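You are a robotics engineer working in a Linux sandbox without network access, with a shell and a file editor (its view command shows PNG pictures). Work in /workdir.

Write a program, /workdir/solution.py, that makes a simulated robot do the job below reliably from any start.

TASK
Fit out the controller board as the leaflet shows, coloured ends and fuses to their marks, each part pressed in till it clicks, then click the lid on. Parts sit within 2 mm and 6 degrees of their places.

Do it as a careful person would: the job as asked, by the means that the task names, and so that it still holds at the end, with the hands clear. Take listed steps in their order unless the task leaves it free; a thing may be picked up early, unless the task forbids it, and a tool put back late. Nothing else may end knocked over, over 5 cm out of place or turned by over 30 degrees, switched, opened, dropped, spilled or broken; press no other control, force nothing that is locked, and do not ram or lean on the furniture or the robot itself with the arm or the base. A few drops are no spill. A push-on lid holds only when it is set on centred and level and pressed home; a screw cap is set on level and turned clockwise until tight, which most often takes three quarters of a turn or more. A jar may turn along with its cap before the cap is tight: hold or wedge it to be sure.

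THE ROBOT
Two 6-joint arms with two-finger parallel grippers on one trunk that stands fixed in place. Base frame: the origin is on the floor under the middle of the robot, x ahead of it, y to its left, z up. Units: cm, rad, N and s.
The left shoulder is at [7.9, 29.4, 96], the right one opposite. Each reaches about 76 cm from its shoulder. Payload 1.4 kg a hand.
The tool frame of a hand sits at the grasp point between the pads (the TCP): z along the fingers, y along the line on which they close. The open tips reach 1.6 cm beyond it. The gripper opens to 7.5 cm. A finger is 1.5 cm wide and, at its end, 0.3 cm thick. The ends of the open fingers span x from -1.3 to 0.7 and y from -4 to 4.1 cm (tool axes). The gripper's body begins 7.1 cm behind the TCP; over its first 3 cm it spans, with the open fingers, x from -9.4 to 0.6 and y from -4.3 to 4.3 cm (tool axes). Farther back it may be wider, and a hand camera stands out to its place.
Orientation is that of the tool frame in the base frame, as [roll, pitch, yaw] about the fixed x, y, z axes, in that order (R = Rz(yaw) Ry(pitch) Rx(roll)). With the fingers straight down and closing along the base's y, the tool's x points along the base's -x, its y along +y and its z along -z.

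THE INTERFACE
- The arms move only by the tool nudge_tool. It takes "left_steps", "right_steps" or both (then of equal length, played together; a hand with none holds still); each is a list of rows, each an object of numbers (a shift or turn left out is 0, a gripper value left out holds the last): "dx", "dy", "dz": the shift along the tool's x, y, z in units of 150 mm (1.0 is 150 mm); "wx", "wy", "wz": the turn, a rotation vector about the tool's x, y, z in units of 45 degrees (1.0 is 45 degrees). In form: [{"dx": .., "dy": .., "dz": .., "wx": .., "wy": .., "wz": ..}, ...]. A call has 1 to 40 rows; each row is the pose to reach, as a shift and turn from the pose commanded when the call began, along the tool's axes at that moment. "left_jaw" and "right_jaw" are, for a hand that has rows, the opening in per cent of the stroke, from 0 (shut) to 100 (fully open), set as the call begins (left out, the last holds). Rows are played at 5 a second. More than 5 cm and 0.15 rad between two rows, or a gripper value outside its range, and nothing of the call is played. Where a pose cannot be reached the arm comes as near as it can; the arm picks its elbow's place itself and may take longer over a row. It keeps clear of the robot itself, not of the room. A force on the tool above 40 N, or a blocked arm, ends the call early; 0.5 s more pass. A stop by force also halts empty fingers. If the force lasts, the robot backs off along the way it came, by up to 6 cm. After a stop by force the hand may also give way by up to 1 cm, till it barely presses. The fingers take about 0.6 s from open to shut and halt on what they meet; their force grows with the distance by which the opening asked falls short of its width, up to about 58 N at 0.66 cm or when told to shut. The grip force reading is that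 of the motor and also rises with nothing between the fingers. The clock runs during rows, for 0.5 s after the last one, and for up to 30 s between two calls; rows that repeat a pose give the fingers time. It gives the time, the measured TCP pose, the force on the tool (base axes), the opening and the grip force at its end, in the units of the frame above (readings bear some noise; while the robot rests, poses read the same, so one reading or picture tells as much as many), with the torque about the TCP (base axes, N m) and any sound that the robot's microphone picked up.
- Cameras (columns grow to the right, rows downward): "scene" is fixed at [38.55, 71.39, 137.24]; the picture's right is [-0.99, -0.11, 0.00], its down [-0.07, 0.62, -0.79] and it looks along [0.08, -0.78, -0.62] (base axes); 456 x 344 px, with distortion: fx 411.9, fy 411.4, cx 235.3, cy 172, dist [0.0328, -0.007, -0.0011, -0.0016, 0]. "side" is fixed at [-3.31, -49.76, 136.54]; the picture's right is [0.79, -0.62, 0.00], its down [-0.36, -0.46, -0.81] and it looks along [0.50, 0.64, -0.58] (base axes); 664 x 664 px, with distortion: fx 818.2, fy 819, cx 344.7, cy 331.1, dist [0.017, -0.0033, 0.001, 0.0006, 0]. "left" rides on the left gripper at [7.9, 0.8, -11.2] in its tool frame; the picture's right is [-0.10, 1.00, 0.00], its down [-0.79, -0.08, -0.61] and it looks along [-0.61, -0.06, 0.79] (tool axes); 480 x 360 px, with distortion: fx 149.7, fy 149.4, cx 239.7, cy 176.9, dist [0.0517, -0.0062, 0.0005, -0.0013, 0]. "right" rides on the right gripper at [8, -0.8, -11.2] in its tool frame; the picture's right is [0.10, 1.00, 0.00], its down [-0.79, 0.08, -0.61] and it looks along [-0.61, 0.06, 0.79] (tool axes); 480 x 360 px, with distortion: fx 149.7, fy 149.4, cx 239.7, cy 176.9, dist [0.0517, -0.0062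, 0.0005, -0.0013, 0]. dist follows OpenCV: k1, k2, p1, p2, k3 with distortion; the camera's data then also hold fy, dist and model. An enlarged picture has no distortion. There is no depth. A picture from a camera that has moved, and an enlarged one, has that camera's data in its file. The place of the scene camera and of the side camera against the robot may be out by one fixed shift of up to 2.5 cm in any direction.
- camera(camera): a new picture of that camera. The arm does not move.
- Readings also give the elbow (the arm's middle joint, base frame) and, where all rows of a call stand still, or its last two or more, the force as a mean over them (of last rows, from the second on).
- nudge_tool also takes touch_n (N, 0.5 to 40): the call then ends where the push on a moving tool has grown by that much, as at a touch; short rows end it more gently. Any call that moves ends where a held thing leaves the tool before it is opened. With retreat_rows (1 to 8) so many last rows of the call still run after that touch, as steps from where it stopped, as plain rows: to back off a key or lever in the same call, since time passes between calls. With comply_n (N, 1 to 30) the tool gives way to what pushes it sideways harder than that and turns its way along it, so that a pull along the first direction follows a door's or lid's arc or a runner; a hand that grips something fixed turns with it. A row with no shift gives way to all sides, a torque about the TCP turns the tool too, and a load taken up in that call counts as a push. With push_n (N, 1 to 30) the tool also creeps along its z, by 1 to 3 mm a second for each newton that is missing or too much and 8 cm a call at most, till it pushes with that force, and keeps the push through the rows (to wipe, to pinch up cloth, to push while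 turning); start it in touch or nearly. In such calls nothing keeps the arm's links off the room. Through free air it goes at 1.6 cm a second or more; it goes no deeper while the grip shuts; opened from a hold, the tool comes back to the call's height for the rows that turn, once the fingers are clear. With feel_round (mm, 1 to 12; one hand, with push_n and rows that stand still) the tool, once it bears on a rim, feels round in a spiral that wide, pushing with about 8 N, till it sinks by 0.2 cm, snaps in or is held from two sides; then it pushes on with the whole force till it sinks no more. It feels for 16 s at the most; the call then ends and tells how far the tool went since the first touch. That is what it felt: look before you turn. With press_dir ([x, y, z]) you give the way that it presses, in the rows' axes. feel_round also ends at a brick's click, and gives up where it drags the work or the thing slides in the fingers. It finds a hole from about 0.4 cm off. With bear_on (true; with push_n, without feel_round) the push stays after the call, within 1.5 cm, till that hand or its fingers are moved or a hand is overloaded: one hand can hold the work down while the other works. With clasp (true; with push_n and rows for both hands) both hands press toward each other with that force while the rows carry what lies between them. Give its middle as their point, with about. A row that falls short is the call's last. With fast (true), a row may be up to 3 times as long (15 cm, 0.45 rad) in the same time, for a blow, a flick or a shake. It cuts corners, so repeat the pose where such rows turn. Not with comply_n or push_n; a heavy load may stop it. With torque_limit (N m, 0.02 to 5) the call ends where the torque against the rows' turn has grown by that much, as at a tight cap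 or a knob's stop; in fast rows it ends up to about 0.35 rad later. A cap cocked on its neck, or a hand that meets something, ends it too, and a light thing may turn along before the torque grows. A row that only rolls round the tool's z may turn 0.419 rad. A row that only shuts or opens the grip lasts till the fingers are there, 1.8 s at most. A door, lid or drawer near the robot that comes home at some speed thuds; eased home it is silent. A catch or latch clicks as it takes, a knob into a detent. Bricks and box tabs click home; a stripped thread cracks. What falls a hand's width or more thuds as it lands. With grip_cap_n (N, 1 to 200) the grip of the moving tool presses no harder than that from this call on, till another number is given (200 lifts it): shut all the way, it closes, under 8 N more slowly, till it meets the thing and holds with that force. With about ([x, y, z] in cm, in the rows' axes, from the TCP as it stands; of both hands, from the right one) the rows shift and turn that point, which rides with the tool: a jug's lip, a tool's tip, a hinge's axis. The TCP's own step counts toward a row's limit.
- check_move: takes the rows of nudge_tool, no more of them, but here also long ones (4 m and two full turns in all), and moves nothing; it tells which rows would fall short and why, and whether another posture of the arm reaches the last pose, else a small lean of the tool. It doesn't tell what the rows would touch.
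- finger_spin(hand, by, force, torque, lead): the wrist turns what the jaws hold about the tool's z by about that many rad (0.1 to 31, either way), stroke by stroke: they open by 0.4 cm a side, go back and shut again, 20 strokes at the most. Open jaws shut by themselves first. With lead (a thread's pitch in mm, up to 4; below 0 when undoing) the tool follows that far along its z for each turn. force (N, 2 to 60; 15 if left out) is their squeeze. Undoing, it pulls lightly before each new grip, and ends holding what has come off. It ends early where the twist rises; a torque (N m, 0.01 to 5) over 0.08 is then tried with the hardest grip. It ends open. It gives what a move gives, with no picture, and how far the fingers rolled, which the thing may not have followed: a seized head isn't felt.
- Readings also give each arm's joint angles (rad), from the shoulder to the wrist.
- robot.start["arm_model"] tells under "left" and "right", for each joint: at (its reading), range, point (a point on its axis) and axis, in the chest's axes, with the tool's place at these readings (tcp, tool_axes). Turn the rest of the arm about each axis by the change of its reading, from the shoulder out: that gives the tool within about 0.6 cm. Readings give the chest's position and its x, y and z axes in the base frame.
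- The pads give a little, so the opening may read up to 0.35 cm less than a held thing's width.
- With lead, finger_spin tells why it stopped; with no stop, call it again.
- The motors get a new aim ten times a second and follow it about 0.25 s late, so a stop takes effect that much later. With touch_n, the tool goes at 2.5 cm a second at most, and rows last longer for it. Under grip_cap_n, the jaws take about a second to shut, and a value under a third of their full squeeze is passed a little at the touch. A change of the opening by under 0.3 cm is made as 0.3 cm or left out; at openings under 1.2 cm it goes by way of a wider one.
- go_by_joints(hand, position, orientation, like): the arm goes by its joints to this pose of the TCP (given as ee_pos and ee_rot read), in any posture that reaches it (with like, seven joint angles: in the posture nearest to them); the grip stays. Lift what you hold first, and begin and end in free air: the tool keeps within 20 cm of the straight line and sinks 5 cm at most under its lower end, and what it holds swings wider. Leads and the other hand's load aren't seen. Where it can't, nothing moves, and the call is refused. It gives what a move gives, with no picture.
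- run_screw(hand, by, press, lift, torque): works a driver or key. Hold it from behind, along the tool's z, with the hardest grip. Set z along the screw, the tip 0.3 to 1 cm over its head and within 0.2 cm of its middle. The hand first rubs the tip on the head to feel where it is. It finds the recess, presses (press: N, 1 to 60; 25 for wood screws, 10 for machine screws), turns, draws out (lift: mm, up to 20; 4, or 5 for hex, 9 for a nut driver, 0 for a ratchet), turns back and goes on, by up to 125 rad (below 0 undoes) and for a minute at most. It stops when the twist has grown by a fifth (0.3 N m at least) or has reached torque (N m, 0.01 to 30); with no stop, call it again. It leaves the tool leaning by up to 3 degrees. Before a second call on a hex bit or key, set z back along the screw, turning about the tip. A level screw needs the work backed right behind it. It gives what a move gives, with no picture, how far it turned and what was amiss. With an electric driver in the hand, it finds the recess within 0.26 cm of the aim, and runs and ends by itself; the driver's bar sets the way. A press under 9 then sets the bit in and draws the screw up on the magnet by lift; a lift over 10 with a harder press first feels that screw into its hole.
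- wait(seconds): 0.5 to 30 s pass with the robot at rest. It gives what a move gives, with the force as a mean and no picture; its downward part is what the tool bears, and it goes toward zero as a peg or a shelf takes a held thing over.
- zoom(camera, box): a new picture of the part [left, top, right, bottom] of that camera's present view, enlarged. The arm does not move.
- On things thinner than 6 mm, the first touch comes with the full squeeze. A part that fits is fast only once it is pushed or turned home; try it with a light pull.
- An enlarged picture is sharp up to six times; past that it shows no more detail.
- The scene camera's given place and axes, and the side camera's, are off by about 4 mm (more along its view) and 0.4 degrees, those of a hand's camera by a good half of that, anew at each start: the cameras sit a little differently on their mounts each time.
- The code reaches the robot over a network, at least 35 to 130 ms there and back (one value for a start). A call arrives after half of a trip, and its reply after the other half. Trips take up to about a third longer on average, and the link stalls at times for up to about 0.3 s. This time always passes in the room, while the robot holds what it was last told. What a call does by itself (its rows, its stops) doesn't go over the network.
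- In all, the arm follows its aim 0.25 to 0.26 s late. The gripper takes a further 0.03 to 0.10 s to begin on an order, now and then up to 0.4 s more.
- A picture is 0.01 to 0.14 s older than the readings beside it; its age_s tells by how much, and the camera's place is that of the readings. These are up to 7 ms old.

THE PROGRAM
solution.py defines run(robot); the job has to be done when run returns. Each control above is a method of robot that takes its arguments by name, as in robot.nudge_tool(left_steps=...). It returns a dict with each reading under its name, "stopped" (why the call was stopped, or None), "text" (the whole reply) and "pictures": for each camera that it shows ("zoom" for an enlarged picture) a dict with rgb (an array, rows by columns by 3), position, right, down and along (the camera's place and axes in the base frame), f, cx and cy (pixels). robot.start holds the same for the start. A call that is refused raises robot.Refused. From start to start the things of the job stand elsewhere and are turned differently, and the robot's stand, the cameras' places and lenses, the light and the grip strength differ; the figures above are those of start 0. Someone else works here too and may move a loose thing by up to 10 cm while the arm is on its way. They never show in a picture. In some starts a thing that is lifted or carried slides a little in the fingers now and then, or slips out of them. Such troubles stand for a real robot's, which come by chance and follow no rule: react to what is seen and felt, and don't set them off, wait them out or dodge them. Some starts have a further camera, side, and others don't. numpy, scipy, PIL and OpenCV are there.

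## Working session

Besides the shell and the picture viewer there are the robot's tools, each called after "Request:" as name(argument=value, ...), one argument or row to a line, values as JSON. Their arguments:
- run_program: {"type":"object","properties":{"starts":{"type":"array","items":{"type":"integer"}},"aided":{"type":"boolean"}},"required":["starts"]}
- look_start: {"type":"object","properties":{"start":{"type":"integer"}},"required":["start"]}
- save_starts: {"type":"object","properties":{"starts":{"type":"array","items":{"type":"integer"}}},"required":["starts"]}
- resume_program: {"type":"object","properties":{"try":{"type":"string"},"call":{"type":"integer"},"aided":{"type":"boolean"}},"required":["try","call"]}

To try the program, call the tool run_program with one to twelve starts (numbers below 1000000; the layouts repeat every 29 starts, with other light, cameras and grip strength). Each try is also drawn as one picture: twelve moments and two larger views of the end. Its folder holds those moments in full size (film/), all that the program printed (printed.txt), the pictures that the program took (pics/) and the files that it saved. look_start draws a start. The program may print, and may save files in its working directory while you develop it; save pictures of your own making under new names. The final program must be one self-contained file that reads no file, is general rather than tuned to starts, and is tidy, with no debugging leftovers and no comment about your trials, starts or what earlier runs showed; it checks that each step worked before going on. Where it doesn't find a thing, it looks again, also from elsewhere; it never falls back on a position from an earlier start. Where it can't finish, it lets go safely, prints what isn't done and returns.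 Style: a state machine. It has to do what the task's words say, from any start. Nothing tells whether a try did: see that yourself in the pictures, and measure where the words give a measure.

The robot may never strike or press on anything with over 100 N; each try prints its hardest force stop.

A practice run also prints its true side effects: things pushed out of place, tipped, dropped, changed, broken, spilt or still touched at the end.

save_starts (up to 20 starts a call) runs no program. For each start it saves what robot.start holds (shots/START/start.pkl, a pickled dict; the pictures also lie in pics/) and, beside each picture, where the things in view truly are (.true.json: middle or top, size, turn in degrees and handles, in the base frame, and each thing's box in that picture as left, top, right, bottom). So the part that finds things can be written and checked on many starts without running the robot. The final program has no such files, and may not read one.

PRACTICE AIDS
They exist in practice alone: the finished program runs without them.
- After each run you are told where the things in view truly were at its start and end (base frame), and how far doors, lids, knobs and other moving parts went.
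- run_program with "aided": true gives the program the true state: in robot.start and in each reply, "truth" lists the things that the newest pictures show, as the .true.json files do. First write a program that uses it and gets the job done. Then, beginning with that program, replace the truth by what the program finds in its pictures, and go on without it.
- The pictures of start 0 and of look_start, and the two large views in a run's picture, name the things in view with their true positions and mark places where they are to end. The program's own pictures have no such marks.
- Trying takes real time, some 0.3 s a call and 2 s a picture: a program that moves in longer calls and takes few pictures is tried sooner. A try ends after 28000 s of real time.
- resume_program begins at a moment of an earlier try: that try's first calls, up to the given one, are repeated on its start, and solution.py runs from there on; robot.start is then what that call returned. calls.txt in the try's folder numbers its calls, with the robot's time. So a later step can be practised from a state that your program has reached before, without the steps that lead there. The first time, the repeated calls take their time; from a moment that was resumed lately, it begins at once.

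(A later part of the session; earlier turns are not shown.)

```bash
cd /workdir && cat src/i_job.py
```

```text
# ----------------------------------------------------------------------------- the job

STOPPED = "the arm keeps being stopped"


class GiveUp(Exception):
    """The job cannot be finished."""


class Job:
    """The state machine.  Each state is a method that returns the next one."""

    def __init__(self, robot):
        self.rig = Rig(robot)
        self.scene = Scene(self.rig)
        self.planner = Planner(self.rig, self.scene.board, self.scene.tray)
        self.steps = [[Slot(*entry) for entry in step] for step in LEAFLET]
        self.transfer = self.part = self.arm = self.eye = self.aim = self.hint = self.stalled = None
        self.exits = [self.put_back, self.finish, None]
        self.setbacks = collections.Counter()
        self.clicks = 0

    def run(self):
        state = self.calibrate
        while state:
            try:
                state = state()
            except Interrupted as stop:
                self.stalled, state = stop.args[0], self.recover
            except (GiveUp, self.rig.robot.Refused) as reason:
                print(f"Stopped: {reason}.")
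                state = self.exits.pop(0)
        undone = [slot.kind.name for step in self.steps for slot in step if not slot.part]
        print("Not fitted: " + ", ".join(undone) if undone else "All parts and the lid have clicked in.")

    # ---- moves and looks that the states share

    def setback(self, what, most):
        self.setbacks[what, self.part] += 1
        if self.setbacks[what, self.part] > most:
            raise GiveUp(what)

    def load(self, arm):
        return self.part if arm and self.part and self.part.parent is arm else None

    def travel(self, arm, goal, opening=None):
        """Rise, cross at the least height that clears all things, and come down to goal."""
        load = self.load(arm)
        for height in np.arange(6.0, 14.0, 1.5):
            up, down = (shift(z=max(0.0, self.scene.level + height - apply(T, PINCH)[2])) for T in (arm.pose, goal))
            if not (self.scene.board.parent and self.scene.tray.parent):
                continue
            path = np.array(arm.way(up @ arm.pose, down @ goal, 1.0))
            room = np.min(self.planner.hand_room(path, opening or arm.opening, load))
            if load:
                room = min(room, *(self.planner.gaps(apply(T @ load.local, load.kind.rim), load).min() for T in path))
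            if room > 1.3:
                break
        end = arm.aim(goal)
        arm.glide(up @ arm.command, down @ end, end, hold=4, opening=opening)

    def park(self, arm):
        goal = hand(arm.chain.base + (19, 4 * np.sign(arm.chain.base[1]), 4), 0, 0)
        if norm(arm.pose[:3, 3] - goal[:3, 3]) > 5:
            self.travel(arm, goal)

    def nearest_first(self, point):
        """The arms whose cameras are not covered by the lid, by their distance from a point."""
        arms = [arm for arm in self.rig.arms if self.scene.lid.parent is not arm]
        return sorted(arms, key=lambda arm: norm(point - arm.chain.base))

    def stance(self, arm, target, distance, elevation, swing):
        """The tool's pose in which a hand's camera looks down at a point, past its fingers."""
        way = target - arm.chain.base
        heading = np.arctan2(way[1], way[0]) + swing
        tool = hand((0, 0, 0), heading, min(75 * DEG - elevation, 32 * DEG))
        eye = target + distance * apply(spin(z=heading), (-np.cos(elevation), 0, np.sin(elevation)))
        goal = shift(*eye - apply(tool, arm.camera.local[:3, 3])) @ tool
        for _ in range(20):
            if arm.slack(goal) < 2.5:
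                inward = arm.chain.base + 30 * way / norm(way) - goal[:3, 3]
                goal = shift(*inward[:2] / norm(inward[:2])) @ goal
        return goal

    def face(self, arm, target, distance, elevation, swing=0.0):
        self.travel(arm, self.stance(arm, target, distance, elevation, swing), None if self.load(arm) else STROKE)

    def stand_by(self):
        """Let the free hand face the board, from as far back or aside as it takes to keep off the working one."""
        eye, ample, options = self.eye, 7.0 + 2 * self.setbacks[STOPPED, self.part], []
        for distance, swing in itertools.product((42, 46), np.linspace(0, 0.8, 9)):
            T = self.stance(eye, self.scene.board.middle, distance, 33 * DEG, -swing * np.sign(eye.chain.base[1]))
            room = min(ample, *(between_hands(T, self.tool_for(height)) for height in (-2, 3, 9)))
            options.append((room - 3 * swing - 0.3 * distance, T))
        self.travel(eye, max(options, key=lambda option: option[0])[1], STROKE)

    def goal(self):
        return self.transfer.ground.pose @ self.transfer.goal @ shift(*self.aim.aside)

    def tool_for(self, height):
        """The tool's pose that holds the part that high over its goal."""
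        return self.goal() @ shift(z=height) @ inv(self.part.local)

    def offset(self):
        """The part's pose in the axes of its goal."""
        return inv(self.goal()) @ self.part.pose

    def gaps(self):
        """How far the rim of the part's foot is from its goal at most: sideways and upward."""
        gaps = apply(self.offset(), self.part.kind.rim) - self.part.kind.rim
        return norm(gaps[:, :2], axis=1).max(), gaps[:, 2].max()

    def close_up(self, eye, margin=0.0):
        if self.part.kind is LID:
            return eye.snap(self.part.corners(1.0 + margin))
        return eye.snap(around(apply(self.part.pose, (0, 0, 0.7)), 3.8 + margin))

    def slip_doubt(self, slide, turn_deg, sink=0.0):
        """The covariance of the held part's sliding, turning and sinking between the pads."""
        rates = adjoint(inv(self.part.local) @ shift(*PINCH))
        spread = doubt(np.minimum(slide, (1, 0.04, 1)), np.minimum(turn_deg, (1, 90, 1)))
        down = np.r_[sink * self.part.pose[2, :3], 0, 0, 0]
        return rates @ spread @ rates.T + np.outer(down, down)

    def track(self, view, only_jump):
        """Follow the held part.  That it has turned in the fingers is believed only if that fits far better."""
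        share = self.rig.observe(self.eye, view, self.part, 0.35, self.slip_doubt(0.03, 0.3, 0.2), only_jump).share
        if share < 0.6:
            self.rig.observe(self.eye, view, self.part, max(share + 0.15, 0.5), self.slip_doubt(0.2, 6), True)

    def watch(self):
        """Look at the held part and, unless the lid shades it, at the board; tell whether that is still there."""
        view, steady = self.close_up(self.eye), True
        if self.eye is self.arm:
            self.scene.board.loosen(doubt((0.015, 0.015, 0), (0, 0, 0.05)))
            steady = self.rig.observe(self.eye, view, self.scene.board, 0.35, doubt((0.25, 0.25, 0), (0, 0, 1.5))).found
        else:
            self.part.loosen(doubt(0.05, 0.3))
        self.track(view, self.eye is self.arm)
        return steady

    def board_shows(self, least):
        """Measure the board in a wider view; tell whether at least that share of its edges is seen."""
        board = self.scene.board
        board.loosen(doubt((0.3, 0.3, 0), (0, 0, 1)))
        near_goal = around(apply(board.pose, self.transfer.goal[:3, 3] / 2), 9)
        view = self.eye.snap(board.corners(1.0) if self.part.kind is LID else near_goal)
        return self.rig.observe(self.eye, view, board, least, doubt((1.0, 1.0, 0), (0, 0, 3))).found

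    def overlook(self, arm, point, swing=0.0):
        self.park(self.rig.other(arm))
        self.face(arm, np.array([*point[:2], self.scene.level]), 37, 57 * DEG, swing)

    def locate(self, thing):
        """Find the board, the tray or the lid: roughly in a wide view, then from over it."""
        for swing, arm in itertools.product((0.0, 0.5, -0.5), self.nearest_first(self.eye.chain.base)):
            ahead = arm.chain.base * (1, 0.4, 1) + (40, 0, 0)
            thing.parent = None
            self.overlook(arm, ahead, swing)
            view = arm.snap(around(arm.pose[:3, 3], 30))
            for match in self.scene.seek_large(arm, view, thing, ahead * (1, 0, 1), 45)[:2]:
                self.eye = self.nearest_first(match.pose[:3, 3])[0]
                self.overlook(self.eye, match.pose[:3, 3], swing)
                self.scene.rest(thing, match.pose, VAGUE)
                if self.scene.confirm_large(self.eye, thing):
                    return
                thing.parent = None
        raise GiveUp("the board, the tray or the lid is not to be seen")

    def holding(self):
        return self.arm.opening > 0.6 * self.transfer.grasp.width

    def pinch(self):
        """Shut the fingers on the part, which they centre and square; tell whether they have it."""
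        arm, part, grasp = self.arm, self.part, self.transfer.grasp
        arm.grip(0, 7)
        if abs(arm.opening - grasp.width) > 0.25:
            return False
        pads = inv(arm.pose @ shift(*PINCH))
        planned = inv(grasp.tool @ shift(*PINCH))
        held = twisted(twist_of(pads @ part.pose @ inv(planned)) * (1, 0, 1, 0, 1, 0)) @ planned
        if part.shape is not part.kind.shape:
            self.scene.holders[part.kind].place(self.scene.table, part.local, RESTING)
            part.shape = part.kind.shape
        part.place(arm, shift(*PINCH) @ held, doubt(0, 0))
        part.loosen(self.slip_doubt(0.06, 1.5))
        return True

    def ease_off(self):
        with contextlib.suppress(Interrupted):
            self.arm.move(self.arm.pose, pace=0.6, hold=2)

    # ---- the states

    def calibrate(self):
        """Let each hand's camera see its own open fingers."""
        for self.eye in self.rig.arms[::-1]:
            for swing in (0.0, 0.5, -0.5):
                self.overlook(self.eye, self.eye.chain.base * (1, 0.4, 1) + (40, 0, 0), swing)
                if self.rig.observe_fingers(self.eye).found:
                    break
            else:
                raise GiveUp(f"the {self.eye.side} camera does not show its fingers")
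        return self.survey

    def survey(self):
        """Find the large things, and let both hands see them so that they agree on where they are."""
        scene = self.scene
        large = (scene.board, scene.lid, scene.tray)
        for thing in large:
            if not thing.parent:
                self.locate(thing)
        self.hint = (2 * scene.tray.middle + scene.board.middle) / 3
        for self.eye in (self.eye, self.rig.other(self.eye)):
            self.overlook(self.eye, self.hint)
            for thing in large[::-1]:
                self.rig.observe(self.eye, self.eye.snap(thing.corners(3.0)), thing, 0.5)
        return self.search

    def search(self):
        """Look for the missing parts around the hint, from one place after another."""
        steps = sorted(itertools.product((0, -13, 13), (0, 13, -13), (0,)), key=lambda step: abs(step[0]) + 1.1 * abs(step[1]))
        for swing, arm in itertools.product((0.0, 0.6, -0.6), (self.eye, self.rig.other(self.eye))):
            if self.scene.missing():
                self.overlook(arm, self.hint, swing)
            for step in steps:
                if self.scene.missing():
                    self.scene.spot_parts(arm, self.hint + step)
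        return self.choose

    def choose(self):
        """Plan the next carry within the leaflet's first step that is not yet done."""
        slots = next(filter(None, ([slot for slot in step if not slot.part] for step in self.steps)), None)
        if not slots or self.put_back not in self.exits:
            return self.finish
        kinds = [slot.kind for slot in slots]
        held = self.load(self.arm)
        parts = [part for part in self.scene.parts if part.kind in kinds and part.parent is self.scene.table]
        transfer = self.planner.plan([held] if held else parts, slots) if held or parts else None
        if not transfer:
            self.setback(f"no {kinds[0].name} can be found and brought to its place", 1)
            return self.survey
        self.transfer, self.part, self.arm = transfer, transfer.part, transfer.arm
        self.eye = self.arm
        return self.carry if held else self.approach

    def approach(self):
        """Hover over the part and see that it is still there."""
        arm, part, grasp = self.arm, self.part, self.transfer.grasp
        self.park(self.rig.other(arm))
        self.travel(arm, shift(z=3.8) @ part.pose @ grasp.tool, grasp.width + 1.3)
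        trouble = f"the {part.kind.name} is not where it was seen"
        if self.scene.confirm(arm, self.close_up(arm, 0.8), part, 0.42 if self.setbacks[trouble, part] else 0.57):
            off = twist_of(inv(arm.pose) @ shift(z=3.8) @ part.pose @ grasp.tool)
            if norm(off[:3]) < 2.5 and norm(off[3:]) < 15 * DEG:
                return self.straddle
            self.setback(f"the hand does not get over the {part.kind.name}", 3)
            return self.choose
        self.setback(trouble, 5)
        return self.forget

    def forget(self):
        """Seek the part anew, and think less of the way in which it was to be held."""
        self.planner.fumbles[self.part, self.arm, self.transfer.grasp.heading] += 1
        self.hint, self.part.parent = self.part.middle, None
        return self.survey if self.part.kind is LID else self.search

    def straddle(self):
        """Bring the open fingers down on both sides of the part."""
        arm, part, grasp = self.arm, self.part, self.transfer.grasp
        for tries, height in enumerate([1.7, 0.5] + [0.0] * 7):
            arm.move(shift(z=height) @ part.pose @ grasp.tool, pace=0.7, hold=2)
            if not self.rig.observe(arm, self.close_up(arm), part, 0.35, RESTING).found:
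                break
            off, near = apply(arm.pose, PINCH) - apply(part.pose @ grasp.tool, PINCH), 0.06 + 0.03 * tries
            if height == 0 and abs(off[2]) < near and abs(off @ arm.pose[:3, 1]) < 1.2 * near and norm(off) < 2 * near:
                return self.take
            if height < 1 and off[2] > height + 0.7:
                break
        self.setback(f"the fingers do not get around the {part.kind.name}", 3)
        arm.adrift = True
        arm.rise(3.5)
        return self.forget

    def take(self):
        """Grip and lift the part, and see how it lies in the fingers."""
        arm, part = self.arm, self.part
        if not self.pinch():
            self.setback(f"the {part.kind.name} cannot be gripped", 4)
            arm.grip(self.transfer.grasp.width + 1.3)
            arm.rise(3.5)
            return self.forget
        arm.rise(1.5)
        if not self.holding():
            return self.lose
        self.track(self.close_up(arm), False)
        return self.carry

    def carry(self):
        """Bring the part over its goal.  The lid blinds its hand, so the other one watches it."""
        arm = self.eye = self.arm
        self.clicks, self.aim = self.rig.clicks, Aim(self.part.kind)
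        self.park(self.rig.other(arm))
        if self.part.kind is LID and self.transfer.slot:
            self.travel(arm, self.tool_for(9.0))
            self.eye = self.rig.other(arm)
            self.stand_by()
        else:
            self.travel(arm, self.tool_for(3.3 if self.transfer.slot or self.part.kind is LID else 6.5))
        if not self.holding():
            return self.lose
        return self.sight if self.transfer.slot else self.set_down

    def sight(self):
        """See that the board is still there, and just where."""
        trouble = "the board does not show under the hand"
        located = self.setbacks[trouble, self.part]
        if self.board_shows(0.33 if located else 0.52):
            return self.align
        self.setback(trouble, 4)
        self.transfer.shun(2.0)
        self.locate(self.scene.board)
        return self.put_back if located and self.part.kind.stands else self.choose

    def align(self):
        """Line the part up just over the mouth of its socket."""
        kind = self.part.kind
        hover = 1.7 * kind.play
        for height in ([3.5, 1.4] if kind is LID else [0.9]) + [hover] * 5:
            self.arm.move(self.tool_for(kind.depth + height), pace=0.7, hold=2)
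            if not self.holding():
                return self.lose
            if not self.watch():
                self.aim.misses += 1
                return self.retry
            astray, left = self.gaps()
            if astray < 0.9 * kind.play and left < kind.depth + 1.8 * hover:
                break
        return self.press

    def press(self):
        """Set the part in and push it, a little harder each time, till it clicks."""
        arm, kind = self.arm, self.part.kind
        arm.move(self.tool_for(kind.depth - 0.2), pace=0.3, hold=2)
        self.watch()
        tried, lefts = [], []
        for force in (4, 8, 12, 16, 19, 22, 25, 28, 31):
            astray, left = self.gaps()
            tried.append(self.offset()[:2, 3] + self.aim.aside)
            lefts.append(left)
            perched = left > min(kind.depth - 0.13, 3 * kind.play) + 0.03 * self.aim.misses
            amiss = perched and force > 12 and force > (22 if left < lefts[1] - 0.04 else 16 if left < lefts[0] - 0.03 else 12)
            if amiss or (left < -1.3 * kind.play and force > 22) or astray > (1.8 if perched else 2.7) * kind.play:
                self.aim.miss(apply(inv(self.goal()), self.eye.camera.pose[:3, 3]), tried, left)
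                return self.retry
            with contextlib.suppress(Interrupted):
                arm.bear(self.tool_for(min(self.offset()[2, 3], kind.depth) - 0.1), self.part.pose[:3, 3], force)
            self.watch()
            if self.rig.clicks > self.clicks and self.gaps()[1] < kind.depth:
                self.transfer.slot.part = self.part
                return self.release
            if arm.adrift:
                raise Interrupted(arm)
        self.aim.misses += 1
        astray, left = self.gaps()
        in_socket = astray < 1.5 * kind.play and -1.2 * kind.play < left < kind.depth / 2
        return self.regrip if in_socket and self.aim.misses % 3 else self.retry

    def regrip(self):
        """The part stands in its socket but is not home: hold it higher, where the fingertips are free."""
        arm, part, board, grasp = self.arm, self.part, self.scene.board, self.transfer.grasp
        self.ease_off()
        part.place(board, inv(board.pose) @ part.pose, doubt(0.1, 1.5))
        arm.grip(arm.opening + 0.7)
        for _ in range(2):
            arm.move(shift(z=0.1) @ part.pose @ grasp.tool, pace=0.5, hold=3)
            self.rig.observe(self.eye, self.close_up(self.eye), part, 0.35)
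        if self.pinch():
            return self.press
        raise GiveUp(f"the {part.kind.name} stands in its socket and cannot be gripped")

    def retry(self):
        """Draw the part out again, unless the board comes along; now and then take a new hold of it."""
        arm, kind, low = self.arm, self.part.kind, self.arm.pose
        arm.rise(9.0 if kind is LID else 3.0)
        if kind is not LID and not self.board_shows(0.4):
            arm.move(shift(z=0.2) @ low, pace=0.5, hold=3)
            if self.board_shows(0.52):
                print(f"Stopped: the {kind.name} is jammed in the board.")
                return self.finish
            arm.rise(3.0)
        self.setback(f"the {kind.name} does not click in", 13)
        self.transfer.shun(0.5)
        return self.put_back if self.aim.misses >= 4 and kind.stands else self.sight

    def put_back(self):
        """Plan to stand a held part on the tray."""
        for slot in (self.transfer.slot, None) if self.load(self.arm) else ():
            transfer = self.planner.detour(self.part, slot)
            if transfer:
                self.transfer = transfer
                return self.carry
        return self.choose

    def set_down(self):
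        """Stand the part on the tray, unless another has come to stand there."""
        arm, part, trouble = self.arm, self.part, "the tray has no free place"
        loose = [thing for thing in self.scene.parts if thing.parent is self.scene.table]
        all_seen = self.setbacks[trouble, part] > 1 and not self.scene.missing()
        if loose and not all_seen and not self.scene.vacant(arm, part.shape, self.goal()):
            self.setback(trouble, 3)
            for thing in loose:
                thing.parent = None
            return self.survey
        arm.move(self.tool_for(1.5), hold=2)
        self.track(self.close_up(arm), True)
        arm.move(self.tool_for(0.7), pace=0.7, hold=3)
        arm.touch_down([0.45] + [0.15] * 8)
        return self.release

    def release(self):
        """Ease off, open the fingers a little and draw them straight up."""
        arm, part = self.arm, self.part
        if self.transfer.slot:
            self.ease_off()
            part.place(self.scene.board, self.transfer.goal, doubt(0.1, 1.5))
        else:
            self.scene.rest(part, part.pose, RESTING)
        arm.grip(arm.opening + 0.9)
        arm.rise(3.5, hold=2)
        return self.inspect

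    def inspect(self):
        """See that the part has stayed where it was left, if need be from farther off."""
        for distance in (0, 22):
            if distance:
                self.face(self.eye, self.part.middle, distance, 55 * DEG)
            view = self.close_up(self.eye)
            if self.transfer.slot and self.eye is self.arm:
                self.rig.observe(self.eye, view, self.scene.board, 0.35)
            if self.rig.observe(self.eye, view, self.part, 0.35).found:
                return self.choose
        return self.lose

    def lose(self):
        if self.transfer.slot:
            self.transfer.slot.part = None
        self.setback(f"the {self.part.kind.name} keeps slipping away", 3)
        return self.forget

    def recover(self):
        """Back off from whatever cut a move short."""
        self.setback(STOPPED, 4)
        self.rig.take(self.rig.robot.wait(seconds=1.0))
        self.stalled.chain.beware(self.stalled.command)
        if self.stalled is self.arm and not self.load(self.arm):
            self.arm.grip(max(self.arm.opening, self.transfer.grasp.width + 1.0))
        self.stalled.rise(3.0)
        if self.load(self.arm) and not self.holding():
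            return self.lose
        return self.choose if self.transfer else self.calibrate

    def finish(self):
        """Let go of a part that is still held where it rests on something, and take both hands away."""
        if self.load(self.arm):
            self.arm.touch_down([0.4] * 40)
            self.part.parent = None
            self.arm.grip(self.arm.opening + 0.9)
        for arm in self.rig.arms:
            self.park(arm)


def run(robot):
    Job(robot).run()
```

```bash
cd /workdir && cat src/g_plan.py src/h_scene.py
```

```text
# ----------------------------------------------------------------------------- planning

DOWN = pose(np.diag([-1.0, 1.0, -1.0]))
PAD = 0.75
BARRED = 100.0
DETOUR = 2.5
LINE_OF_SIGHT = [(0.5 + 7.4 * u, 0, 1.8 - 13.0 * u, -1.3) for u in np.linspace(0.2, 0.7, 7)]
HAND_BALLS = np.array([(x, y, -7.6, 0.5) for x in (-8.9, -4.4, 0.1) for y in (-3.8, 0, 3.8)]
                      + [(8.8, 0, -12.2, 2.7), (-4.4, 0, -16.6, 5.0), (-4.4, 0, -24.0, 5.5)] + LINE_OF_SIGHT)
FINGER_POINTS = np.array([(-0.8, 0.2, 1.6), (0.7, 0.2, 1.6), (-1.3, 0.5, 0.4), (0.7, 0.5, 0.4), (-2.5, 0.75, -1.3),
                          (-0.8, 0.75, -1.3), (0.8, 0.75, -1.3), (-4.0, 1.2, -2.6), (0.9, 1.2, -2.6), (-6.5, 2.0, -4.8)])


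def hand(pinch, heading, lean):
    """The tool's pose with its pads at a point, its fingers leaning from straight down toward heading."""
    return shift(*pinch) @ spin(z=heading) @ spin(y=-lean) @ DOWN @ shift(*-PINCH)


class Grasp:
    """A way to hold a part: the tool's pose in the part's axes, and the width between the pads."""

    def __init__(self, heading, lean, middle, floor, width, cost):
        self.heading, self.lean, self.width = heading, lean, width
        self.tool = hand((0, middle, floor + PAD * (abs(np.sin(lean)) + np.cos(lean))), heading, lean)
        self.cost = cost + ((lean - 12 * DEG) / (22 * DEG)) ** 2


class Kind:
    """A sort of part.  Its holds, across x and across y, give the y of the pads' middle,
    the lowest that they may reach, the width there and a cost.  mouth and seat are the heights
    of its foot as it enters its socket and when it is home; it enters if it is off by less than play."""

    def __init__(self, name, shape, holds, mouth, seat, two_way=False, upright=None, play=0.15):
        self.name, self.shape, self.seat, self.depth, self.play = name, shape, seat, mouth - seat, play
        self.stands, self.upright = not upright, upright or shape
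        self.turns = [np.eye(4), spin(z=np.pi)] if two_way else [np.eye(4)]
        self.grasps = [Grasp(heading * DEG, lean * DEG, *holds[heading % 180 == 0])
                       for heading in (0, 90, 180, 270) for lean in range(-25, 51, 5)]
        (x0, y0), (x1, y1) = shape.low[:2], shape.high[:2]
        ends = [(x0, y0, 0), (x1, y0, 0), (x1, y1, 0), (x0, y1, 0)]
        self.rim = np.concatenate([np.linspace(a, b, int(norm(np.subtract(a, b)) / 1.5) + 1, endpoint=False)
                                   for a, b in zip(ends, ends[1:] + ends[:1])])


DRIVER = Kind("motor driver", driver_shape(), [(0.25, 1.3, 1.0, 0), (0, 0.95, 1.94, 1.5)], 1.72, 1.17)
FUSES = {paint: Kind(f"{paint} fuse", Shape(fuse_solids(paint), 3), [(0, 0.95, 1.8, 3), (0, 0.95, 0.43, 0)], 1.79, 1.14,
                     True, Shape(fuse_solids(paint) + holder_solids(), 4)) for paint in FUSE_SOCKETS}
TERMINAL = Kind("terminal block", terminal_shape(), [(-0.05, 1.15, 1.98, 0), (0, 1.15, 1.32, 0)], 1.88, 1.03)
RELAY = Kind("relay", relay_shape(), [(0, 1.1, 1.73, 0), (0, 1.1, 2.23, 0)], 1.71, 1.17, True)
RADIO = Kind("radio module", radio_shape(), [(0.15, 1.18, 1.69, 0), (0.4, 1.18, 2.3, 0.5)], 1.72, 1.14)
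LID = Kind("lid", lid_shape(), [(0, 4.65, 4.9, 0), (0, 4.65, 4.9, 0)], 1.55, 0.7, True, play=0.3)
LEAFLET = [[(DRIVER, socket) for socket in DRIVER_SOCKETS],
           [(FUSES[paint], socket) for paint, socket in FUSE_SOCKETS.items()],
           [(TERMINAL, socket) for socket in TERMINAL_SOCKETS],
           [(RELAY, RELAY_SOCKET), (RADIO, RADIO_SOCKET)],
           [(LID, (0.0, 0.0))]]


class Slot:
    """A place on the board, and the part that has clicked into it."""

    def __init__(self, kind, socket):
        self.kind, self.part = kind, None
        self.seats = [shift(*socket, kind.seat) @ turn for turn in kind.turns]
        self.distrust = np.zeros((len(self.seats), 1, len(kind.grasps)))


class Aim:
    """Where to set a part in.  A picture misjudges it most along the line of sight,
    so each miss is taken as news of where on that line the socket lies."""

    def __init__(self, kind):
        self.kind, self.misses, self.aside = kind, 0, np.zeros(2)
        self.errors = kind.play * np.linspace(-5, 5, 101)
        self.odds = 1 / (1 + (self.errors / kind.play / 1.5) ** 2)

    def miss(self, sight, tried, left):
        """The part did not enter at the places tried, and came to rest with that way left to go."""
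        places, play = np.outer(self.errors, sight / norm(sight)), self.kind.play
        nearest = norm(places[:, None, :2] - tried, axis=-1).min(1)
        self.odds *= 1 - 0.85 * np.exp(-(nearest / play) ** 4)
        by_height = 0.03 + np.exp(-((left - self.kind.depth - places[:, 2]) / 0.24) ** 2)
        self.aside = places[(self.odds * by_height).argmax(), :2]
        self.misses += 1


class Transfer:
    """One carry of a part to a goal in the axes of its ground: into a slot, or else onto the tray."""

    def __init__(self, cost, part, arm, grasp, ground, goal, slot=None):
        self.cost, self.part, self.arm, self.grasp = cost, part, arm, grasp
        self.ground, self.goal, self.slot = ground, goal, slot

    def shun(self, cost):
        """Make it dearer to fill the slot with the hand turned this way."""
        ways = np.array([[[(seat @ grasp.tool)[:3, 1] for grasp in self.part.kind.grasps]] for seat in self.slot.seats])
        self.slot.distrust += cost * (ways @ (self.goal @ self.grasp.tool)[:3, 1] > 0.9)


def box_gap(points, thing):
    """How far points lie outside the box around a thing."""
    local = apply(inv(thing.pose), points)
    beyond = np.maximum(thing.shape.low - local, local - thing.shape.high)
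    return norm(np.maximum(beyond, 0), axis=-1) + np.minimum(beyond.max(-1), 0)


def shortfall(room, ample, least):
    """A cost that is 0 with ample room, grows as it shrinks, and bars less than the least."""
    part = np.maximum((ample - room) / (ample - least), 0)
    return 4 * part ** 2 + BARRED * (part > 1)


class Planner:
    """Weighs the arms' ways to hold and carry a part, for reach and for room around the hand."""

    def __init__(self, rig, board, tray):
        self.rig, self.board, self.tray = rig, board, tray
        self.fumbles = collections.Counter()

    def gaps(self, points, part):
        """The distance from points to the table and to all things on it but the part."""
        gaps = [box_gap(points, thing) for thing in self.rig.known(part, self.board, self.tray)]
        return np.min([points[..., 2] - self.tray.pose[2, 3] - TRAY_FLOOR + 0.1, *gaps], 0)

    def hand_room(self, tools, openings, part):
        """The room around the fingers and around the rest of the hand, which also keeps
        above whatever may stand to the left and right of the work."""
        fingers = FINGER_POINTS + np.broadcast_to(openings, len(tools))[:, None, None] * np.array([0, 0.5, 0])
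        local = np.concatenate([fingers, fingers * (1, -1, 1), np.tile(HAND_BALLS[:, :3], (len(tools), 1, 1))], 1)
        points = local @ tools[:, :3, :3].transpose(0, 2, 1) + tools[:, None, :3, 3]
        gaps, count = self.gaps(points, part), 2 * len(FINGER_POINTS)
        work = np.r_[self.board.corners(), self.tray.corners()]
        balls = points[:, count:]
        aside = np.maximum(work[:, 1].min() - balls[..., 1], balls[..., 1] - work[:, 1].max())
        outside = np.maximum(3.0 - aside, balls[..., 2] - work[:, 2].min() - 7.0)
        radii = HAND_BALLS[:, 3]
        return gaps[:, :count].min(1), np.minimum(gaps[:, count:] - radii, outside - radii.clip(-0.3)).min(1)

    def costs(self, part, places, grasps):
        """The cost of holding a part, per place, arm and grasp."""
        tools = np.array(places)[:, None] @ np.array([grasp.tool for grasp in grasps])
        slack = [np.minimum(arm.slack(tools), arm.slack(shift(z=4.0) @ tools) + 0.3) for arm in self.rig.arms]
        cost = shortfall(np.stack(slack, 1), 3.5, 1.0) + np.array([grasp.cost for grasp in grasps]) / 2
        place, grasp = np.nonzero((cost < BARRED).any(1))
        if len(place):
            openings = np.array([g.width + 1.0 for g in grasps])
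            fingers, rest = self.hand_room(tools[place, grasp], openings[grasp], part)
            cost[place, :, grasp] += (shortfall(fingers, 0.4, 0.0) + shortfall(rest, 2.0, 0.3))[:, None]
        return cost

    def picks(self, part):
        """The cost of taking a part, per arm and grasp; a held part leaves no choice."""
        grasps = part.kind.grasps
        if part.parent not in self.rig.arms:
            fumbles = [[self.fumbles[part, arm, grasp.heading] for grasp in grasps] for arm in self.rig.arms]
            return self.costs(part, [part.pose], grasps)[0] + np.power(fumbles, 3) / 2
        costs = np.full((2, len(grasps)), BARRED)
        costs[self.rig.arms.index(part.parent), np.argmin([norm(rotation_vector(part.local @ g.tool)) for g in grasps])] = 0
        return costs

    def fits(self, slot, part):
        """The cost of filling a slot, per seat, arm and grasp; a low camera judges depth badly."""
        grazing = np.array([max(grasp.lean / DEG - 25, 0) / 8 for grasp in slot.kind.grasps])
        return self.costs(part, [self.board.pose @ seat for seat in slot.seats], slot.kind.grasps) + grazing ** 2 + slot.distrust

    def spots(self, part):
        """Poses on the tray where a part may be stood, and what their tightness costs."""
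        half = self.tray.shape.high[:2] - 0.4
        step = 1.0 if part.kind is LID else 2.0
        spots = np.array([flat_pose(x, y, TRAY_FLOOR, yaw * DEG) for x in np.arange(-14, 14.1, step)
                          for y in np.arange(-11, 11.1, step) for yaw in range(0, 360 // len(part.kind.turns), 30)])
        rims = part.kind.rim @ spots[:, :3, :3].transpose(0, 2, 1) + spots[:, None, :3, 3]
        room = (half - abs(rims[..., :2])).min((1, 2))
        for thing in self.rig.known(part, self.tray):
            room = np.minimum(room, box_gap(apply(self.tray.pose, rims + (0, 0, 0.3)), thing).min(1))
        cost = shortfall(room, 1.8, 0.6) / 2
        return spots[room > 0.6], cost[room > 0.6]

    def transfer(self, part, costs, ground, goals, slot=None):
        goal, arm, grasp = np.unravel_index(costs.argmin(), costs.shape)
        return Transfer(costs.min(), part, self.rig.arms[arm], part.kind.grasps[grasp], ground, goals[goal], slot)

    def plan(self, parts, slots):
        """The next carry toward filling the slots, far ones first, by way of the tray where that is easier."""
        options = []
        picks, fits = [(part, self.picks(part)) for part in parts], [(slot, self.fits(slot, parts[0])) for slot in slots]
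        for (part, pick), (slot, fit) in itertools.product(picks, fits):
            if part.kind is slot.kind:
                direct = self.transfer(part, pick + fit, self.board, slot.seats, slot)
                at_best = min(direct.cost, pick.min() + fit.min() + DETOUR)
                options.append((at_best - pick.min() / 2 - (self.board.pose @ direct.goal)[0, 3], at_best, direct))
        for _, at_best, best in sorted(options, key=lambda option: option[0]):
            if best.part.kind.stands and at_best < min(best.cost, BARRED):
                best = min(filter(None, (best, self.detour(best.part, best.slot))), key=lambda transfer: transfer.cost)
            if best.cost < BARRED:
                return best
        return None

    def detour(self, part, slot):
        """A carry to a spot on the tray; given a slot, to the one from which it is best filled."""
        spots, onward = self.spots(part)
        if not len(spots):
            return None
        stands = self.costs(part, self.tray.pose @ spots, part.kind.grasps)
        if slot:
            onward = onward + (stands + self.fits(slot, part).min(0)).min((1, 2)) + DETOUR
        best = self.transfer(part, self.picks(part) + stands + onward[:, None, None], self.tray, spots)
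        return best if best.cost < BARRED else None


# ----------------------------------------------------------------------------- scene

TABLE_BELOW_CHEST = 22.0
RESTING = doubt((0.4, 0.4, 0.02), (0.15, 0.15, 3))
VAGUE = doubt((1.5, 1.5, 0.02), (0.1, 0.1, 6))
PROPPED = doubt(1.2, (5, 5, 1))


class Scene:
    """The things of the job, and how they are found in pictures."""

    def __init__(self, rig):
        self.rig = rig
        level = rig.robot.start["chest position"][2] - TABLE_BELOW_CHEST
        self.table = Frame(rig.belief, shift(z=level), doubt((0, 0, 1.5), 0))
        self.board, self.tray = rig.add(board_shape()), rig.add(tray_shape())
        self.parts = [rig.add(kind.shape, kind) for step in LEAFLET for kind, _ in step]
        self.lid = self.parts[-1]
        self.holders = {kind: rig.add(Shape(holder_solids())) for kind in FUSES.values()}

    @property
    def level(self):
        return self.table.pose[2, 3]

    def floor(self, point):
        """The height over the table of what a part would rest on there."""
        inside = (abs(apply(inv(self.tray.pose), point)[:2]) < self.tray.shape.high[:2]).all()
        return TRAY_FLOOR if inside or not self.tray.parent else 0.0

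    def missing(self):
        return [part for part in self.parts[:-1] if not part.parent]

    def rest(self, thing, T, covariance):
        """Believe that a thing stands upright about there."""
        height = self.floor(T[:3, 3]) - thing.shape.low[2] if thing.kind else 0.0
        thing.place(self.table, flat_pose(*T[:2, 3], height, yaw_of(T)), covariance)

    def seek_large(self, arm, view, thing, middle, half):
        """Where within the arms' reach a view may show the board, the tray or the lid."""
        patch = Patch(view, (*middle[:2], self.level + 1), half, half / 90, self.rig.bodies(arm)[:2])
        matches = patch.seek(thing.shape, [shift(z=self.level)], 15 * DEG, 4)
        return [match for match in matches if match.share > 0.2
                and min(norm(match.pose[:2, 3] - one.chain.base[:2]) for one in self.rig.arms) < 66]

    def confirm_large(self, arm, thing):
        """Find a thing anew in an enlarged picture around where it is thought to be."""
        view = arm.snap(thing.corners(4.0))
        for match in self.seek_large(arm, view, thing, thing.middle, 30)[:1]:
            self.rest(thing, match.pose, VAGUE)
            if self.rig.observe(arm, view, thing, 0.4, PROPPED if thing is self.lid else None).found:
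                return self.confirm(arm, arm.snap(thing.corners(1.0)), thing)
        return False

    def candidates(self, arm, middle, half, kinds):
        """An enlarged picture around a point, and in it the best match for each unknown thing."""
        middle = np.array([*middle[:2], self.level + 1.7])
        view = arm.snap(middle + half * np.array([(np.cos(a), np.sin(a), 0) for a in np.arange(8) * np.pi / 4]))
        patch = Patch(view, middle, half, 0.05 + half / 200, self.rig.bodies(arm))
        matches = [(match, kind) for kind in dict.fromkeys(kinds)
                   for match in patch.seek(kind.upright, [shift(z=self.level + TRAY_FLOOR)], 30 * DEG, 7)]
        taken, found = [part.middle for part in self.parts[:-1] if part.parent], []
        for match, kind in sorted(matches, key=lambda pair: -pair[0].area * pair[0].share):
            spot = apply(match.pose, (kind.upright.low + kind.upright.high) / 2)
            if match.share > 0.18 and all(norm(spot - other) > 1.8 for other in taken):
                taken.append(spot)
                found.append((match, kind, spot))
        return view, found

    def spot_parts(self, arm, middle):
        """Look for the missing parts around a point, and then closely at each likely spot."""
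        for _, likely, spot in self.candidates(arm, middle, 12.0, [part.kind for part in self.missing()])[1]:
            if likely not in [part.kind for part in self.missing()]:
                continue
            view, found = self.candidates(arm, spot, 4.0, [part.kind for part in self.parts[:-1]])
            for match, kind, centre in found:
                part = next((part for part in self.missing() if part.kind is kind), None)
                if part and match.share > 0.33 and norm(centre - spot) < 2:
                    part.shape = kind.upright
                    self.rest(part, match.pose, RESTING)
                    if not self.rig.observe(arm, view, part, 0.5).found:
                        part.parent = None

    def confirm(self, arm, view, thing, least=0.57):
        """Measure a thing in a close view, and make sure of which way round it is where that matters."""
        thing.loosen(RESTING)
        if not (thing.kind and len(thing.kind.turns) > 1):
            guess, rates = thing.seen_from(arm.camera)
            middle = (thing.shape.low + thing.shape.high) / 2
            flip = shift(*middle) @ spin(z=np.pi) @ shift(*-middle)
            counts = [measure(view, thing.shape, T, self.rig.belief.spread(rates), self.rig.bodies(arm, thing), 0).count
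                      for T in (guess, guess @ flip)]
            if counts[1] > 1.1 * counts[0]:
                thing.place(self.table, thing.local @ flip, RESTING)
        return self.rig.observe(arm, view, thing, least).found

    def vacant(self, arm, shape, T):
        """Whether a picture shows nothing but the tray's hue around where a shape would stand at T."""
        pink, cell = PAINT_NAMES.index("pink"), 0.2
        lines = [np.arange(low - 0.7, high + 0.7, cell) for low, high in zip(shape.low[:2], shape.high[:2])]
        points = apply(T, np.stack(np.meshgrid(*lines, 0), -1).reshape(-1, 3))
        view = arm.snap(points)
        pixels = view.project(apply(inv(arm.camera.pose), points))
        bare = view.inside(pixels) & (cast(view, self.rig.bodies(arm), pixels)[2] == pink)
        strange = norm((tone(view.sample(pixels)) - PAINT_TONES[pink])[:, :2], axis=1) > 0.3
        return (bare & strange).sum() * cell ** 2 < 0.6
```

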